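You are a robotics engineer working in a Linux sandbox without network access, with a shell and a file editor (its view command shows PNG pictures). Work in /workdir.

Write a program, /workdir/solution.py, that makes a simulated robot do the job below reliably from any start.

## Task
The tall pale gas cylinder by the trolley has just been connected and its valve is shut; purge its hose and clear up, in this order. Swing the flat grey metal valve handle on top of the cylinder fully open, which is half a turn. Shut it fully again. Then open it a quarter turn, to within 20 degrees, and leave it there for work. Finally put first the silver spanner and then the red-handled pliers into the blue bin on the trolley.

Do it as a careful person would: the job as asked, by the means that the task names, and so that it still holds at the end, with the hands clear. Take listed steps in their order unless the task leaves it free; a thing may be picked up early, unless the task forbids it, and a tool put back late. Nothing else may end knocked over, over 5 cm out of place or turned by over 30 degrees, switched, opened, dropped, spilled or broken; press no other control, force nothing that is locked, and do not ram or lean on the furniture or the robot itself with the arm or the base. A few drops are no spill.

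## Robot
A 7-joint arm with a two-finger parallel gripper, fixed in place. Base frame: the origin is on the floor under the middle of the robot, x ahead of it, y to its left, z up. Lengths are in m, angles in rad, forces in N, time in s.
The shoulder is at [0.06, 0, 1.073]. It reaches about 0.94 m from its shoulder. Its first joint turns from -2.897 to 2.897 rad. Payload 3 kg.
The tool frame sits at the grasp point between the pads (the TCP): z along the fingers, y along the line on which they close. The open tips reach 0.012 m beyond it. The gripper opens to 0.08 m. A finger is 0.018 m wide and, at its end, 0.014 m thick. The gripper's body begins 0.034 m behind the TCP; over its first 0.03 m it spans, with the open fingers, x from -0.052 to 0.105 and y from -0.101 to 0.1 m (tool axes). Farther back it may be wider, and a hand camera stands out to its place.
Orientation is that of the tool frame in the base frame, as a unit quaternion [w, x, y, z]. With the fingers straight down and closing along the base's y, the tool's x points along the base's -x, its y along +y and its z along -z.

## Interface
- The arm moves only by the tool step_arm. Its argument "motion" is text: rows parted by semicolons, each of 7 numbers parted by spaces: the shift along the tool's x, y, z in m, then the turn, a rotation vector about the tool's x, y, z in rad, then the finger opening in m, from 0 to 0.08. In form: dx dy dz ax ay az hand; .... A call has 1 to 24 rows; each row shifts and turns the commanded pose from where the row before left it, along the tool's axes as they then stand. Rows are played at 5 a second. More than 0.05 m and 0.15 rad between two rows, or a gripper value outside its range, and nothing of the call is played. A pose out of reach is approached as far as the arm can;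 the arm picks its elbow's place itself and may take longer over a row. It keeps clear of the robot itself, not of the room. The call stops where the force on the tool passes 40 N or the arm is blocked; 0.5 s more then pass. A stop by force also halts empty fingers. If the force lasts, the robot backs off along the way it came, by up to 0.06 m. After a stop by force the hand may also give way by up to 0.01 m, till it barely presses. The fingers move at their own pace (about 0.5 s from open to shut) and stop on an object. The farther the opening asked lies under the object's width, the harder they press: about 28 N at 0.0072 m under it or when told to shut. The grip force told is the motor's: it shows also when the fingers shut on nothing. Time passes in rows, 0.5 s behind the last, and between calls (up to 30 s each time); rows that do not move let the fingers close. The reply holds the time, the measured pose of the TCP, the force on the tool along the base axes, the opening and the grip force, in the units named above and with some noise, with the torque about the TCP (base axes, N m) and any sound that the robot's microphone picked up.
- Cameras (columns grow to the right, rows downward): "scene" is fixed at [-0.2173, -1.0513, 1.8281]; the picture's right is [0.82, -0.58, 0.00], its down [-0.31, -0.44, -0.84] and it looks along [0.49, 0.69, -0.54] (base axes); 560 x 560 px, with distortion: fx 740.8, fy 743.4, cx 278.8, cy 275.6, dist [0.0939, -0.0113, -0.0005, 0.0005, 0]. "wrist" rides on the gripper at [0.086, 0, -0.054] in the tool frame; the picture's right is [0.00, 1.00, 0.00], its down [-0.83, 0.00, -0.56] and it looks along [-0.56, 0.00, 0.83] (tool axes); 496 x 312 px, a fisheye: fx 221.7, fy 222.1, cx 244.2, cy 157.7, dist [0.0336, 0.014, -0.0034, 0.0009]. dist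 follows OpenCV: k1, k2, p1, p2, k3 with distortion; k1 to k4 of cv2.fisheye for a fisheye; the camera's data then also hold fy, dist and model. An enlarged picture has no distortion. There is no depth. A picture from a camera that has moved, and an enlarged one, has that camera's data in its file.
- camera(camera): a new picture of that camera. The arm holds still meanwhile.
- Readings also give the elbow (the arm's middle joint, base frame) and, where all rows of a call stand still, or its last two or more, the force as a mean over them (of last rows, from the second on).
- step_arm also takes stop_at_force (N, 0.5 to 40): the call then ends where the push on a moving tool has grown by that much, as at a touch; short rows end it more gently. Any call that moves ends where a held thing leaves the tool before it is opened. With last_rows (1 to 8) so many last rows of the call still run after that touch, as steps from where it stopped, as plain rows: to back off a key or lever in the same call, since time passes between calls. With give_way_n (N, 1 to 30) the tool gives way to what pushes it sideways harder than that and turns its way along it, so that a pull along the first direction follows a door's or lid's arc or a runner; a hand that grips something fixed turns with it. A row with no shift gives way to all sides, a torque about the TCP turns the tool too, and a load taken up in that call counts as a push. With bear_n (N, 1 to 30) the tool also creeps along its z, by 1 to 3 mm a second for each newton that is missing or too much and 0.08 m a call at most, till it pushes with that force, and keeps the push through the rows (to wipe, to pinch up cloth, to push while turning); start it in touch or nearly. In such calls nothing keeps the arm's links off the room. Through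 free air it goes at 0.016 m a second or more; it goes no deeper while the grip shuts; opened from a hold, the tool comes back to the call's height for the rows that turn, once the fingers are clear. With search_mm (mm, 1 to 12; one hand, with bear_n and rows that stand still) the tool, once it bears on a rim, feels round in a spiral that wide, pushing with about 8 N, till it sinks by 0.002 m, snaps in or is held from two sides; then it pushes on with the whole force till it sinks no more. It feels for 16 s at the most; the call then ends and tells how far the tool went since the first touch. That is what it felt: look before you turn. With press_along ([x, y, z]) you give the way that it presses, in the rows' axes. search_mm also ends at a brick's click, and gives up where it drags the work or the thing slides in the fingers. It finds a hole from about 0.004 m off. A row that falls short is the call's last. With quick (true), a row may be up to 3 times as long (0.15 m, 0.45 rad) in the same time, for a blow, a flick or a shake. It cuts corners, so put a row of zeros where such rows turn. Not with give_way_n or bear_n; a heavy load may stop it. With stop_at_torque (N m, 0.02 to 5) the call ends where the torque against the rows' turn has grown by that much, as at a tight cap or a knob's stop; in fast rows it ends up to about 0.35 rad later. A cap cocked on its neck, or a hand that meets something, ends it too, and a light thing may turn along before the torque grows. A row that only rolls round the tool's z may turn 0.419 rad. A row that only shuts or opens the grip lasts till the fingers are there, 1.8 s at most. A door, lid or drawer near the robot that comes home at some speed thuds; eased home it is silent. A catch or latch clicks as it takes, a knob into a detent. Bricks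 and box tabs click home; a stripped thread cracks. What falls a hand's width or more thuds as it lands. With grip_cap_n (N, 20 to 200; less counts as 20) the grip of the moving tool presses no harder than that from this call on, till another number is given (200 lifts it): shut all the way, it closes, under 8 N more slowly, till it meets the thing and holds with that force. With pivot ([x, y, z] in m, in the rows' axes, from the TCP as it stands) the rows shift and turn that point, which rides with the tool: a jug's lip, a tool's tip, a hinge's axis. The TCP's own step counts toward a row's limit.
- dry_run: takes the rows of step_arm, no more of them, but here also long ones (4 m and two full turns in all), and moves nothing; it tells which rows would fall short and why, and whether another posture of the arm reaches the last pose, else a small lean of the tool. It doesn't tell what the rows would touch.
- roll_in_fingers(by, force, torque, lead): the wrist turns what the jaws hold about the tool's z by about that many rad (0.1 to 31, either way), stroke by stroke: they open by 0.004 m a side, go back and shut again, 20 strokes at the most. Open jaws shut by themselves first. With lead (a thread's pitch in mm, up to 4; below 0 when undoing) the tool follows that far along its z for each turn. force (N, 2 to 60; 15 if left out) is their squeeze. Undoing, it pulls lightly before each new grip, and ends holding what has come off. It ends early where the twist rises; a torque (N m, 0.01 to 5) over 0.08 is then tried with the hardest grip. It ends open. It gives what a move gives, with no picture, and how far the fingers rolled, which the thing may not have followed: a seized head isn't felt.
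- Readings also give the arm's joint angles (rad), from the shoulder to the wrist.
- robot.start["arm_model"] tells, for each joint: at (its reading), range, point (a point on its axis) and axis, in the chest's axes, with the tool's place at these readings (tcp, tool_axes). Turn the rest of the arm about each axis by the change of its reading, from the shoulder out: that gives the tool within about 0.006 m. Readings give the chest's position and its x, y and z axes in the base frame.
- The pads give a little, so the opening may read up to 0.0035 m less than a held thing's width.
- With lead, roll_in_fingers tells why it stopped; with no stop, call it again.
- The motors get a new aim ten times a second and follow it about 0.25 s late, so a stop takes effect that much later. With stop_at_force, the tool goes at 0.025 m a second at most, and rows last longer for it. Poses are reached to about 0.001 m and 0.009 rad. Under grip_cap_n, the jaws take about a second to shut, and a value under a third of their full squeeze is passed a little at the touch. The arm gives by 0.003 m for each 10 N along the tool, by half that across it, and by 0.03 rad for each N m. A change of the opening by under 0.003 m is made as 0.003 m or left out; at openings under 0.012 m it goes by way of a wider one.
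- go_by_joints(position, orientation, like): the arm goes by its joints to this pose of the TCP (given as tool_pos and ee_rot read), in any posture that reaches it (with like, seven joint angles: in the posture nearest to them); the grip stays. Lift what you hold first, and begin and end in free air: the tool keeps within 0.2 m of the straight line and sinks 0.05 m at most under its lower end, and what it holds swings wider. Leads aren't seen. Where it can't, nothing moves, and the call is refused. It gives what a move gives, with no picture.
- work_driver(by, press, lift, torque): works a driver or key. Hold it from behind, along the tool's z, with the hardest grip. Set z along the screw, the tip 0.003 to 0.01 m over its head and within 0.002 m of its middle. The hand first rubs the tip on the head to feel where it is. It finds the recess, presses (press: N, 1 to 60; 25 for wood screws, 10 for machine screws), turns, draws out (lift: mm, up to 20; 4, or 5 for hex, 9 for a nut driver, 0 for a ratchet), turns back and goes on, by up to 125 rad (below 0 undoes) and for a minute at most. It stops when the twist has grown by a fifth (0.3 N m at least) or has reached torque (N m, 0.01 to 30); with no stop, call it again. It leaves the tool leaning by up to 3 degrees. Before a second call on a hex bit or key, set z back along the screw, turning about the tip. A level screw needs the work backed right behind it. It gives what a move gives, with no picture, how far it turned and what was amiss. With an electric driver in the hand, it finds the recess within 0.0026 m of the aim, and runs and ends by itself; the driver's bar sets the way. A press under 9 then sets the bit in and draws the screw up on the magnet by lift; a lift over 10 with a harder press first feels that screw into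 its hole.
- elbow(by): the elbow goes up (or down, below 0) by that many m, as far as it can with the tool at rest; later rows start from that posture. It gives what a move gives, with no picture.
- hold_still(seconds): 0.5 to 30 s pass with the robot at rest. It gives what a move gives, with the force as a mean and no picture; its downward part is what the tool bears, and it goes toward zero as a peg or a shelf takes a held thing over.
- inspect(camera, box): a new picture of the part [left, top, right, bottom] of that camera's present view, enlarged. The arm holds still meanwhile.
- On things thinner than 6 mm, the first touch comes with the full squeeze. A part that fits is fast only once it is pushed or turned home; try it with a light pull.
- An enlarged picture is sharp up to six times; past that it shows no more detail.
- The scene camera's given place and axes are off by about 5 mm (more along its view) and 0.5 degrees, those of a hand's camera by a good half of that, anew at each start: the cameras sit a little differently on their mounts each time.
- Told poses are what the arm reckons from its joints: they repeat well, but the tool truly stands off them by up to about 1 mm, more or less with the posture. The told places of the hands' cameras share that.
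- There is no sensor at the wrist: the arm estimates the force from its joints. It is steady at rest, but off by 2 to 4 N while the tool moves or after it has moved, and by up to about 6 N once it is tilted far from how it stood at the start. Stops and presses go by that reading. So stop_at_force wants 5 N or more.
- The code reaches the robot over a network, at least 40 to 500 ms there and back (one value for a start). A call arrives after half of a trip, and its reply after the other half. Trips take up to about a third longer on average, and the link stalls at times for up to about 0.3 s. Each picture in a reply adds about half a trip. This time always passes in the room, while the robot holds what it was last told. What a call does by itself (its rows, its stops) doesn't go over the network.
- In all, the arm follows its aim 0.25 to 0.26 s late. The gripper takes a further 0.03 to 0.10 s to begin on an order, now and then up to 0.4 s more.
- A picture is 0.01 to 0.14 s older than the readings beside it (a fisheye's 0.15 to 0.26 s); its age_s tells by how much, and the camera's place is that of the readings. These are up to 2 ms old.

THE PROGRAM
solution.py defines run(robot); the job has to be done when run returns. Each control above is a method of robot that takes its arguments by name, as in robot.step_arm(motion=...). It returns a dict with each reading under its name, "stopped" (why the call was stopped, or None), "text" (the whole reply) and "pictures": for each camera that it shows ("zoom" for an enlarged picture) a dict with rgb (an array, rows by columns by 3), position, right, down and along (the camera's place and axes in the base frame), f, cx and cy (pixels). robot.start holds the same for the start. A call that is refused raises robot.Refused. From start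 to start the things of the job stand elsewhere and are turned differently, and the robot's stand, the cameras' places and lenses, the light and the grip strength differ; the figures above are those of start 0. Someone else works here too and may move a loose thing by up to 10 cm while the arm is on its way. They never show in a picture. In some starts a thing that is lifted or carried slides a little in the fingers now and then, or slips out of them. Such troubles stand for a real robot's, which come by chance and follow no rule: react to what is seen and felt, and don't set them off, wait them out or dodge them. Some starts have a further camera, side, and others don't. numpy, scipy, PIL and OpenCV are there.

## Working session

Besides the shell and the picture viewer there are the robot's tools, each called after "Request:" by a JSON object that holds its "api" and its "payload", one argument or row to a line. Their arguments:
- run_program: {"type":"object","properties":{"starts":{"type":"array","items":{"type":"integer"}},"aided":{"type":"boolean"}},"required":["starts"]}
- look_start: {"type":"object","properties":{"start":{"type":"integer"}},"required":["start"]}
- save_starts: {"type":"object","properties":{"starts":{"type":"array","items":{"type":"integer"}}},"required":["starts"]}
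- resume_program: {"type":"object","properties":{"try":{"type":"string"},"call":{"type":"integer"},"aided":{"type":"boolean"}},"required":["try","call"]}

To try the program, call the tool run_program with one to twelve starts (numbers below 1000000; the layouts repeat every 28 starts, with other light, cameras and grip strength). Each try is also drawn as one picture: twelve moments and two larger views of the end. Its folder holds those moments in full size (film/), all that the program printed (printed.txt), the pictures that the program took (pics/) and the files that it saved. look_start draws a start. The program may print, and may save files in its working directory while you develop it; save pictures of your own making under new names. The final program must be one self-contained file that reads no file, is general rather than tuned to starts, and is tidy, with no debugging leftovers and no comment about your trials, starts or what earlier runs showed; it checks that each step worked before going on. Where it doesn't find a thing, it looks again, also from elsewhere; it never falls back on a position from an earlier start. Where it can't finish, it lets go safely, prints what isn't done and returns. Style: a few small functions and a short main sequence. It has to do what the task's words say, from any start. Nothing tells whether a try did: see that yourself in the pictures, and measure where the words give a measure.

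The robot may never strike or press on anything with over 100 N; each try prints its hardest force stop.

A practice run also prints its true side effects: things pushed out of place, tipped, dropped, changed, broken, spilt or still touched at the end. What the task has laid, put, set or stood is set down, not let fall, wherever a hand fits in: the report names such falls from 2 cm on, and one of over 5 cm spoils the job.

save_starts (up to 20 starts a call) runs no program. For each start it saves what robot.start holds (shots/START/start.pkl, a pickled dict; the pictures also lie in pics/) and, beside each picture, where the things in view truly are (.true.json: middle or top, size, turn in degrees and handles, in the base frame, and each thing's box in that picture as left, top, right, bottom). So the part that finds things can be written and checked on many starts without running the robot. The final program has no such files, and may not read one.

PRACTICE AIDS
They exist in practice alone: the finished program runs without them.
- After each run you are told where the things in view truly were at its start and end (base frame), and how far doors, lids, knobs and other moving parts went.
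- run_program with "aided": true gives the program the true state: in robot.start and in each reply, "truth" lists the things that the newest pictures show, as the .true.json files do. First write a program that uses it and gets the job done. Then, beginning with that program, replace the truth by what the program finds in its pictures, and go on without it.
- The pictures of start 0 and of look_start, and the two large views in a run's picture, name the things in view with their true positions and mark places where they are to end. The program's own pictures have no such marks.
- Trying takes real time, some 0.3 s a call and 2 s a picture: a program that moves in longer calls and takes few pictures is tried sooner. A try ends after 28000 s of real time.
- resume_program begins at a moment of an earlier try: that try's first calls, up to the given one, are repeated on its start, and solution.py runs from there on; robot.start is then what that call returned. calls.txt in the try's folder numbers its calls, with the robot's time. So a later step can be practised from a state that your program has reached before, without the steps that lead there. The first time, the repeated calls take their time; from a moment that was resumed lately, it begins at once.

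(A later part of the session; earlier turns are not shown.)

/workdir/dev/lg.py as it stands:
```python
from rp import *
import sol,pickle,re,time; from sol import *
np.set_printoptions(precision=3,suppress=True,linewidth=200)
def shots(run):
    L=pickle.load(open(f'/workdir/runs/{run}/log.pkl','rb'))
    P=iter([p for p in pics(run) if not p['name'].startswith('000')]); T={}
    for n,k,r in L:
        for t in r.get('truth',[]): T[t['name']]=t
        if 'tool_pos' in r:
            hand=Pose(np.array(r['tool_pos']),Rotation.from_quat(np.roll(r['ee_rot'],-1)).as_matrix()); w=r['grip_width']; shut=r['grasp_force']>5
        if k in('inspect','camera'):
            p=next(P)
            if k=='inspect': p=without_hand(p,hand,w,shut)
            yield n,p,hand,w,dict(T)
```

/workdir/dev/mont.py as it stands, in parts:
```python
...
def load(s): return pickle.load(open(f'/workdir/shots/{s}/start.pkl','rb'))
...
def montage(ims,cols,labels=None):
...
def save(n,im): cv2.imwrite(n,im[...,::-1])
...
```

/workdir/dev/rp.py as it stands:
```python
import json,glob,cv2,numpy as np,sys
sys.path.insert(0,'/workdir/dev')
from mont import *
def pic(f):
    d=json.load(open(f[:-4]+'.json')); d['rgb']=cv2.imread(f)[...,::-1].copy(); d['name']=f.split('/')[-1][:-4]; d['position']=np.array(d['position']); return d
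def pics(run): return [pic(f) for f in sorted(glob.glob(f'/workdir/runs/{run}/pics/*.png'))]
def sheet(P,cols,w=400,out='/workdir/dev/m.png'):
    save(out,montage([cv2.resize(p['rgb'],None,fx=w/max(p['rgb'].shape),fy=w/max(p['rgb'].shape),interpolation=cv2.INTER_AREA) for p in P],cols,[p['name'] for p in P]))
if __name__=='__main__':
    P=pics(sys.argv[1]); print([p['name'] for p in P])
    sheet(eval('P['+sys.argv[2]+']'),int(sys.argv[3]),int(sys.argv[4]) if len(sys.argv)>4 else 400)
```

View /workdir/dev/m.png

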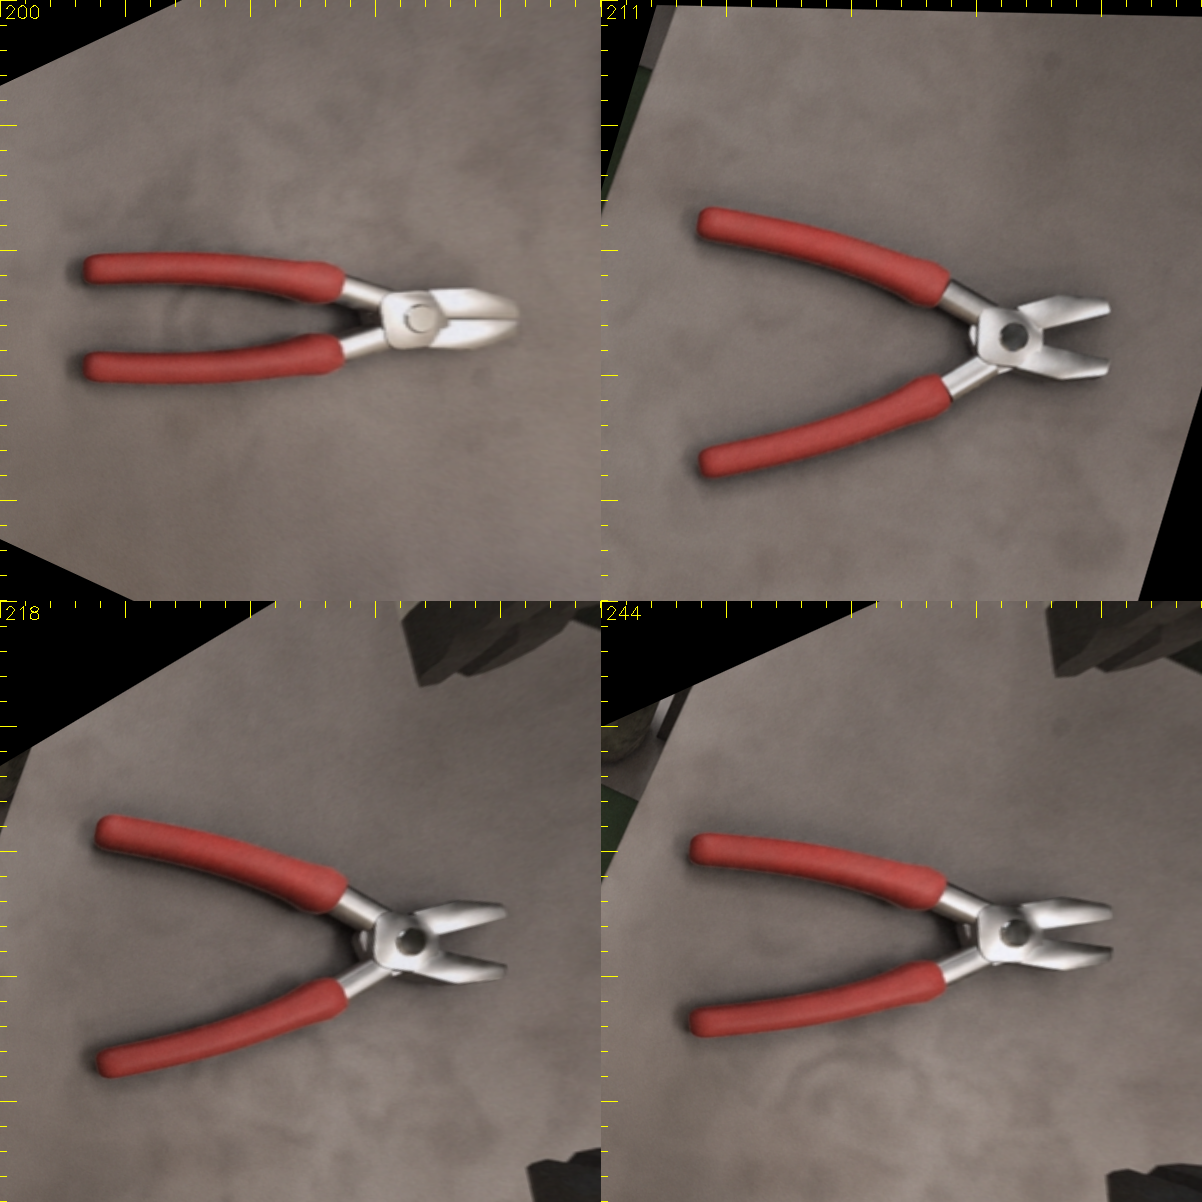

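```bash
cd /workdir/dev && cat > o2.py <<'E'
from lg import *
ims=[];lab=[]
for r in sys.argv[1:]:
    P=[p for p in pics(r) if 'zoom' in p['name']]; p=P[-1]
    ims.append(cv2.resize(p['rgb'],None,fx=400/max(p['rgb'].shape),fy=400/max(p['rgb'].shape),interpolation=cv2.INTER_AREA));lab.append(r)
save('m.png',montage(ims,3,lab))
E
python o2.py 026_start{56,58,60,63,64,67,69,70,68}; cd ..; for s in 56 58 60 61 62 63 64 67 68 69 70; do echo $s $(grep inhand runs/026_start$s/log.txt | tail -1); done; python - <<'E'
import pickle
for s in (56,58,60,63,64,67,69,70):
    L=pickle.load(open(f'/workdir/runs/026_start{s}/log.pkl','rb'))
    print(s)
    for n,k,r in L[-12:]:
        t=[t for t in r.get('truth',[]) if t['name']=='pliers']
        print('  ',n,k,r.get('tool_pos'),r.get('wrist_force'),r.get('grip_width'),*([t[0][a] for a in ('centre','size','yaw','tilt','foot_top_z')] if t else []))
E
```

```text
56 inhand #224 w0.0541 z0.962 tilt 43 rel [-0.052 -0.007 0.018] foot [0.854, 0.984]
58 inhand #336 w0.0547 z0.969 tilt 44 rel [-0.05 -0.006 0.005] foot [0.864, 0.997]
60 inhand #322 w0.0543 z0.962 tilt 47 rel [-0.046 -0.007 0.022] foot [0.851, 0.988]
61 inhand #259 w0.0544 z0.960 tilt 43 rel [-0.052 -0.01 0.019] foot [0.852, 0.983]
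62 inhand #312 w0.0546 z0.961 tilt 43 rel [-0.048 -0.007 0.017] foot [0.855, 0.986]
63 inhand #298 w0.0547 z0.963 tilt 43 rel [-0.045 -0.007 0.017] foot [0.859, 0.99]
64 inhand #377 w0.0543 z0.969 tilt 48 rel [-0.048 -0.008 0.032] foot [0.851, 0.989]
67 inhand #228 w0.0542 z0.962 tilt 48 rel [-0.041 -0.007 0.028] foot [0.851, 0.989]
68 inhand #316 w0.0546 z0.961 tilt 42 rel [-0.043 -0.008 0.024] foot [0.858, 0.986]
69 inhand #346 w0.0542 z0.968 tilt 52 rel [-0.041 -0.008 0.025] foot [0.851, 0.997]
70 inhand #265 w0.0545 z0.961 tilt 43 rel [-0.042 -0.007 0.015] foot [0.861, 0.991]
56
   221 step_arm [0.3902, 0.207, 0.9976] [-0.4, 0.4, -2.2] 0.0541 [0.412, 0.179, 0.955] [0.173, 0.04, 0.016] -39.0 43 [0.89, 1.02]
   222 step_arm [0.3996, 0.199, 0.9651] [-0.2, 1.3, -1.5] 0.0541 [0.422, 0.171, 0.922] [0.173, 0.04, 0.016] -39.0 43 [0.857, 0.987]
   223 step_arm [0.4009, 0.1981, 0.9616] [-1.2, 1.4, -0.6] 0.0541 [0.423, 0.171, 0.919] [0.173, 0.04, 0.016] -39.0 43 [0.854, 0.984]
   224 camera None None None [0.423, 0.171, 0.919] [0.173, 0.04, 0.016] -39.0 43 [0.854, 0.984]
   225 step_arm [0.4009, 0.1982, 0.9616] [-0.4, 0.8, 0.8] 0.0682 [0.418, 0.173, 0.909] [0.173, 0.04, 0.016] -38.0 38 [0.849, 0.969]
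   226 step_arm [0.4004, 0.1991, 1.0394] [-0.6, 0.5, 0.2] 0.0682 [0.418, 0.173, 0.909] [0.173, 0.04, 0.016] -38.0 38 [0.849, 0.969]
   227 go_by_joints [0.3383, -0.0093, 1.5296] [-0.2, -0.6, 0.2] 0.0682 [0.418, 0.173, 0.909] [0.173, 0.04, 0.016] -38.0 38 [0.849, 0.969]
   228 hold_still [0.3384, -0.0091, 1.5295] [-0.4, -0.7, 0.3] 0.0682 [0.418, 0.173, 0.909] [0.173, 0.04, 0.016] -38.0 38 [0.849, 0.969]
   229 inspect None None None [0.418, 0.173, 0.909] [0.173, 0.04, 0.016] -38.0 38 [0.849, 0.969]
   230 hold_still [0.3384, -0.0091, 1.5295] [-0.4, -0.7, 0.2] 0.0682 [0.418, 0.173, 0.909] [0.173, 0.04, 0.016] -38.0 38 [0.849, 0.969]
   231 inspect None None None [0.418, 0.173, 0.909] [0.173, 0.04, 0.016] -38.0 38 [0.849, 0.969]
   232 go_by_joints [0.3384, -0.0091, 1.5295] [-0.5, -0.7, 0.2] 0.0682 [0.418, 0.173, 0.909] [0.173, 0.04, 0.016] -38.0 38 [0.849, 0.969]
58
   333 step_arm [0.2844, 0.5427, 1.0057] [-0.1, 1.3, -2.3] 0.0547 [0.282, 0.575, 0.967] [0.173, 0.04, 0.016] 109.0 44 [0.901, 1.034]
   334 step_arm [0.2821, 0.5528, 0.972] [0.8, 0.2, -1.4] 0.0547 [0.279, 0.585, 0.934] [0.173, 0.04, 0.016] 109.0 44 [0.867, 1.0]
   335 step_arm [0.2818, 0.5531, 0.9692] [0.4, 1.0, -0.7] 0.0547 [0.279, 0.586, 0.931] [0.173, 0.04, 0.016] 109.0 44 [0.864, 0.997]
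   336 camera None None None [0.279, 0.586, 0.931] [0.173, 0.04, 0.016] 109.0 44 [0.864, 0.997]
   337 step_arm [0.2816, 0.5534, 0.9694] [1.0, 0.7, 1.2] 0.0687 [0.295, 0.592, 0.896] [0.173, 0.04, 0.016] 133.0 40 [0.845, 0.947]
   338 step_arm [0.2816, 0.5539, 1.0392] [-0.1, 0.3, -0.3] 0.0687 [0.295, 0.592, 0.896] [0.173, 0.04, 0.016] 133.0 40 [0.845, 0.947]
   339 go_by_joints [0.204, 0.2383, 1.5297] [0.2, 0.6, 0.5] 0.0687 [0.295, 0.592, 0.896] [0.173, 0.04, 0.016] 133.0 40 [0.845, 0.947]
   340 hold_still [0.2041, 0.2387, 1.5297] [-0.3, 0.6, 1.4] 0.0687 [0.295, 0.592, 0.896] [0.173, 0.04, 0.016] 133.0 40 [0.845, 0.947]
   341 inspect None None None [0.295, 0.592, 0.896] [0.173, 0.04, 0.016] 133.0 40 [0.845, 0.947]
   342 hold_still [0.2041, 0.2387, 1.5298] [-0.3, 0.6, 1.4] 0.0687 [0.295, 0.592, 0.896] [0.173, 0.04, 0.016] 133.0 40 [0.845, 0.947]
   343 inspect None None None [0.295, 0.592, 0.896] [0.173, 0.04, 0.016] 133.0 40 [0.845, 0.947]
   344 go_by_joints [0.2041, 0.2387, 1.5298] [-0.3, 0.6, 1.4] 0.0687 [0.295, 0.592, 0.896] [0.173, 0.04, 0.016] 133.0 40 [0.845, 0.947]
60
   319 step_arm [0.1823, 0.63, 0.9966] [0.0, -2.0, -0.3] 0.0543 [0.163, 0.61, 0.954] [0.173, 0.04, 0.016] -118.0 47 [0.885, 1.023]
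   320 step_arm [0.1765, 0.6181, 0.9633] [-0.2, -1.3, 0.9] 0.0543 [0.157, 0.598, 0.92] [0.173, 0.04, 0.016] -118.0 47 [0.851, 0.989]
   321 step_arm [0.1757, 0.6179, 0.9622] [2.4, 0.3, 4.5] 0.0543 [0.157, 0.597, 0.919] [0.173, 0.04, 0.016] -118.0 47 [0.85, 0.988]
   322 camera None None None [0.157, 0.597, 0.919] [0.173, 0.04, 0.016] -118.0 47 [0.851, 0.988]
   323 step_arm [0.1757, 0.6175, 0.9623] [-0.6, -2.0, 2.3] 0.0683 [0.157, 0.598, 0.917] [0.173, 0.04, 0.016] -117.0 45 [0.85, 0.984]
   324 step_arm [0.1755, 0.6168, 1.0378] [0.0, -1.6, 1.2] 0.0683 [0.157, 0.598, 0.917] [0.173, 0.04, 0.016] -117.0 45 [0.85, 0.984]
   325 go_by_joints [0.1166, 0.2721, 1.5299] [-1.2, -0.4, 1.4] 0.0683 [0.157, 0.598, 0.917] [0.173, 0.04, 0.016] -117.0 45 [0.85, 0.984]
   326 hold_still [0.1167, 0.2722, 1.5298] [-1.2, -0.5, 1.4] 0.0683 [0.157, 0.598, 0.917] [0.173, 0.04, 0.016] -117.0 45 [0.85, 0.984]
   327 inspect None None None [0.157, 0.598, 0.917] [0.173, 0.04, 0.016] -117.0 45 [0.85, 0.984]
   328 hold_still [0.1167, 0.2722, 1.5298] [-1.1, -0.5, 1.4] 0.0683 [0.157, 0.598, 0.917] [0.173, 0.04, 0.016] -117.0 45 [0.85, 0.984]
   329 inspect None None None [0.157, 0.598, 0.917] [0.173, 0.04, 0.016] -117.0 45 [0.85, 0.984]
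   330 go_by_joints [0.1167, 0.2722, 1.5298] [-1.2, -0.5, 1.4] 0.0683 [0.157, 0.598, 0.917] [0.173, 0.04, 0.016] -117.0 45 [0.85, 0.984]
63
   295 step_arm [0.3422, 0.507, 0.9999] [0.8, -2.1, -3.2] 0.0547 [0.312, 0.507, 0.961] [0.173, 0.04, 0.016] -166.0 43 [0.896, 1.027]
   296 step_arm [0.3309, 0.5045, 0.9673] [1.7, -2.6, -3.3] 0.0547 [0.301, 0.504, 0.929] [0.173, 0.04, 0.016] -165.0 43 [0.863, 0.994]
   297 step_arm [0.3301, 0.5041, 0.9633] [1.1, -2.3, -2.4] 0.0547 [0.3, 0.504, 0.925] [0.173, 0.04, 0.016] -165.0 43 [0.859, 0.99]
   298 camera None None None [0.3, 0.504, 0.925] [0.173, 0.04, 0.016] -165.0 43 [0.859, 0.99]
   299 step_arm [0.3302, 0.504, 0.9634] [0.9, -2.3, -0.5] 0.0686 [0.29, 0.519, 0.903] [0.173, 0.04, 0.016] -138.0 37 [0.845, 0.96]
   300 step_arm [0.3297, 0.5039, 1.0392] [1.0, 0.1, -2.1] 0.0686 [0.29, 0.519, 0.902] [0.173, 0.04, 0.016] -139.0 37 [0.845, 0.959]
   301 go_by_joints [0.2494, 0.2041, 1.53] [0.0, -1.0, -2.1] 0.0686 [0.291, 0.519, 0.901] [0.173, 0.04, 0.016] -139.0 37 [0.845, 0.956]
   302 hold_still [0.2494, 0.2041, 1.53] [0.0, -1.0, -1.9] 0.0686 [0.292, 0.519, 0.9] [0.173, 0.04, 0.016] -139.0 37 [0.845, 0.954]
   303 inspect None None None [0.292, 0.519, 0.9] [0.173, 0.04, 0.016] -139.0 37 [0.845, 0.954]
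   304 hold_still [0.2494, 0.2041, 1.53] [0.0, -1.0, -2.0] 0.0686 [0.293, 0.519, 0.897] [0.173, 0.04, 0.016] -140.0 38 [0.845, 0.949]
   305 inspect None None None [0.293, 0.519, 0.897] [0.173, 0.04, 0.016] -140.0 38 [0.845, 0.949]
   306 go_by_joints [0.2494, 0.2041, 1.53] [0.0, -1.0, -2.1] 0.0686 [0.293, 0.519, 0.897] [0.173, 0.04, 0.016] -140.0 38 [0.845, 0.949]
64
   374 inspect None None None [0.445, 0.656, 0.984] [0.173, 0.04, 0.016] -109.0 48 [0.915, 1.053]
   375 step_arm [0.4588, 0.673, 0.9991] [1.0, 0.2, -2.6] 0.0543 [0.442, 0.646, 0.95] [0.173, 0.04, 0.016] -109.0 48 [0.881, 1.02]
   376 step_arm [0.4556, 0.6629, 0.9686] [0.7, 0.9, -0.9] 0.0543 [0.439, 0.635, 0.92] [0.173, 0.04, 0.016] -109.0 48 [0.851, 0.989]
   377 camera None None None [0.438, 0.636, 0.92] [0.173, 0.04, 0.016] -109.0 48 [0.851, 0.989]
   378 step_arm [0.4556, 0.6631, 0.9687] [0.7, 0.9, 0.7] 0.068 [0.44, 0.64, 0.917] [0.173, 0.04, 0.016] -108.0 44 [0.85, 0.983]
   379 step_arm [0.4556, 0.6627, 1.0383] [0.3, -0.7, -2.9] 0.068 [0.44, 0.64, 0.917] [0.173, 0.04, 0.016] -108.0 44 [0.85, 0.983]
   380 go_by_joints [0.2488, 0.2046, 1.5292] [-1.0, 1.6, -0.2] 0.068 [0.44, 0.64, 0.917] [0.173, 0.04, 0.016] -108.0 44 [0.85, 0.983]
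   381 hold_still [0.2488, 0.2044, 1.5293] [-0.3, 1.4, -0.5] 0.068 [0.44, 0.64, 0.917] [0.173, 0.04, 0.016] -108.0 44 [0.85, 0.983]
   382 inspect None None None [0.44, 0.64, 0.917] [0.173, 0.04, 0.016] -108.0 44 [0.85, 0.983]
   383 hold_still [0.2488, 0.2044, 1.5293] [-0.4, 1.4, -0.5] 0.068 [0.44, 0.64, 0.917] [0.173, 0.04, 0.016] -108.0 44 [0.85, 0.983]
   384 inspect None None None [0.44, 0.64, 0.917] [0.173, 0.04, 0.016] -108.0 44 [0.85, 0.983]
   385 go_by_joints [0.2488, 0.2044, 1.5293] [-0.4, 1.4, -0.5] 0.068 [0.44, 0.64, 0.917] [0.173, 0.04, 0.016] -108.0 44 [0.85, 0.983]
67
   225 step_arm [0.4865, 0.5933, 0.9978] [-0.4, -1.4, -2.7] 0.0542 [0.468, 0.573, 0.955] [0.173, 0.04, 0.016] -115.0 48 [0.886, 1.025]
   226 step_arm [0.4823, 0.5832, 0.964] [0.6, -1.4, -2.4] 0.0542 [0.464, 0.563, 0.922] [0.173, 0.04, 0.016] -115.0 48 [0.852, 0.991]
   227 step_arm [0.4817, 0.5825, 0.9621] [1.4, -0.1, -0.8] 0.0542 [0.464, 0.562, 0.92] [0.173, 0.04, 0.016] -115.0 48 [0.851, 0.989]
   228 camera None None None [0.464, 0.562, 0.92] [0.173, 0.04, 0.016] -115.0 48 [0.851, 0.989]
   229 step_arm [0.4817, 0.5825, 0.9612] [0.3, -1.4, -0.2] 0.0684 [0.464, 0.564, 0.918] [0.173, 0.04, 0.016] -115.0 46 [0.851, 0.985]
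   230 step_arm [0.482, 0.5828, 1.0393] [1.1, -2.2, -1.7] 0.0684 [0.464, 0.564, 0.918] [0.173, 0.04, 0.016] -115.0 46 [0.851, 0.985]
   231 go_by_joints [0.2641, 0.1883, 1.5299] [1.4, 0.1, 1.3] 0.0684 [0.464, 0.564, 0.918] [0.173, 0.04, 0.016] -115.0 46 [0.851, 0.985]
   232 hold_still [0.2646, 0.1885, 1.5295] [0.8, -0.4, 1.4] 0.0684 [0.464, 0.564, 0.918] [0.173, 0.04, 0.016] -115.0 46 [0.851, 0.985]
   233 inspect None None None [0.464, 0.564, 0.918] [0.173, 0.04, 0.016] -115.0 46 [0.851, 0.985]
   234 hold_still [0.2646, 0.1885, 1.5295] [0.8, -0.4, 1.4] 0.0684 [0.464, 0.564, 0.918] [0.173, 0.04, 0.016] -115.0 46 [0.851, 0.985]
   235 inspect None None None [0.464, 0.564, 0.918] [0.173, 0.04, 0.016] -115.0 46 [0.851, 0.985]
   236 go_by_joints [0.2646, 0.1885, 1.5295] [0.8, -0.4, 1.4] 0.0684 [0.464, 0.564, 0.918] [0.173, 0.04, 0.016] -115.0 46 [0.851, 0.985]
69
   343 inspect None None None [0.548, 0.478, 0.987] [0.173, 0.04, 0.016] -153.0 53 [0.913, 1.06]
   344 step_arm [0.558, 0.4749, 0.9967] [-0.1, 0.8, -1.0] 0.0542 [0.536, 0.472, 0.953] [0.173, 0.04, 0.016] -153.0 53 [0.88, 1.027]
   345 step_arm [0.5477, 0.4696, 0.9675] [0.6, 0.6, -0.7] 0.0542 [0.525, 0.467, 0.924] [0.173, 0.04, 0.016] -153.0 52 [0.851, 0.997]
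   346 camera None None None [0.525, 0.467, 0.924] [0.173, 0.04, 0.016] -153.0 52 [0.851, 0.997]
   347 step_arm [0.5479, 0.4697, 0.968] [0.4, 0.5, 1.6] 0.0685 [0.529, 0.468, 0.921] [0.173, 0.04, 0.016] -153.0 49 [0.851, 0.992]
   348 step_arm [0.548, 0.4696, 1.0393] [0.4, 0.4, 0.7] 0.0685 [0.529, 0.468, 0.921] [0.173, 0.04, 0.016] -153.0 49 [0.851, 0.992]
   349 go_by_joints [0.2632, 0.1895, 1.5297] [0.3, 0.3, 0.4] 0.0685 [0.529, 0.468, 0.921] [0.173, 0.04, 0.016] -153.0 49 [0.851, 0.992]
   350 hold_still [0.2637, 0.1899, 1.5294] [0.4, 0.4, 0.4] 0.0685 [0.529, 0.468, 0.921] [0.173, 0.04, 0.016] -153.0 49 [0.851, 0.992]
   351 inspect None None None [0.529, 0.468, 0.921] [0.173, 0.04, 0.016] -153.0 49 [0.851, 0.992]
   352 hold_still [0.2637, 0.1899, 1.5294] [0.3, 0.5, 0.1] 0.0685 [0.529, 0.468, 0.921] [0.173, 0.04, 0.016] -153.0 49 [0.851, 0.992]
   353 inspect None None None [0.529, 0.468, 0.921] [0.173, 0.04, 0.016] -153.0 49 [0.851, 0.992]
   354 go_by_joints [0.2637, 0.1899, 1.5294] [0.5, 0.5, 0.1] 0.0685 [0.529, 0.468, 0.921] [0.173, 0.04, 0.016] -153.0 49 [0.851, 0.992]
70
   262 step_arm [0.3928, 0.5443, 0.9979] [-0.5, -1.3, -2.2] 0.0545 [0.371, 0.562, 0.962] [0.173, 0.04, 0.016] 156.0 43 [0.897, 1.027]
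   263 step_arm [0.3805, 0.5505, 0.9639] [-1.5, -2.2, -1.6] 0.0545 [0.359, 0.568, 0.928] [0.173, 0.04, 0.016] 156.0 43 [0.863, 0.993]
   264 step_arm [0.38, 0.5504, 0.9613] [1.1, -0.2, -0.6] 0.0545 [0.359, 0.568, 0.926] [0.173, 0.04, 0.016] 156.0 43 [0.861, 0.991]
   265 camera None None None [0.358, 0.569, 0.926] [0.173, 0.04, 0.016] 156.0 43 [0.861, 0.991]
   266 step_arm [0.3797, 0.5509, 0.9613] [1.0, -1.2, 1.0] 0.0684 [0.364, 0.585, 0.898] [0.173, 0.04, 0.016] -180.0 38 [0.845, 0.95]
   267 step_arm [0.3798, 0.5508, 1.0393] [0.3, -0.2, -1.0] 0.0684 [0.364, 0.585, 0.898] [0.173, 0.04, 0.016] -180.0 38 [0.845, 0.95]
   268 go_by_joints [0.2449, 0.2078, 1.53] [-0.9, 0.3, 0.1] 0.0684 [0.364, 0.585, 0.898] [0.173, 0.04, 0.016] -180.0 38 [0.845, 0.95]
   269 hold_still [0.2449, 0.2078, 1.5298] [-0.2, -0.1, -0.2] 0.0684 [0.364, 0.585, 0.898] [0.173, 0.04, 0.016] -180.0 38 [0.845, 0.95]
   270 inspect None None None [0.364, 0.585, 0.898] [0.173, 0.04, 0.016] -180.0 38 [0.845, 0.95]
   271 hold_still [0.2449, 0.2078, 1.5298] [-0.3, -0.3, -0.2] 0.0684 [0.364, 0.585, 0.898] [0.173, 0.04, 0.016] -180.0 38 [0.845, 0.95]
   272 inspect None None None [0.364, 0.585, 0.898] [0.173, 0.04, 0.016] -180.0 38 [0.845, 0.95]
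   273 go_by_joints [0.2449, 0.2078, 1.5298] [-0.3, -0.2, 0.0] 0.0684 [0.364, 0.585, 0.898] [0.173, 0.04, 0.016] -180.0 38 [0.845, 0.95]
```

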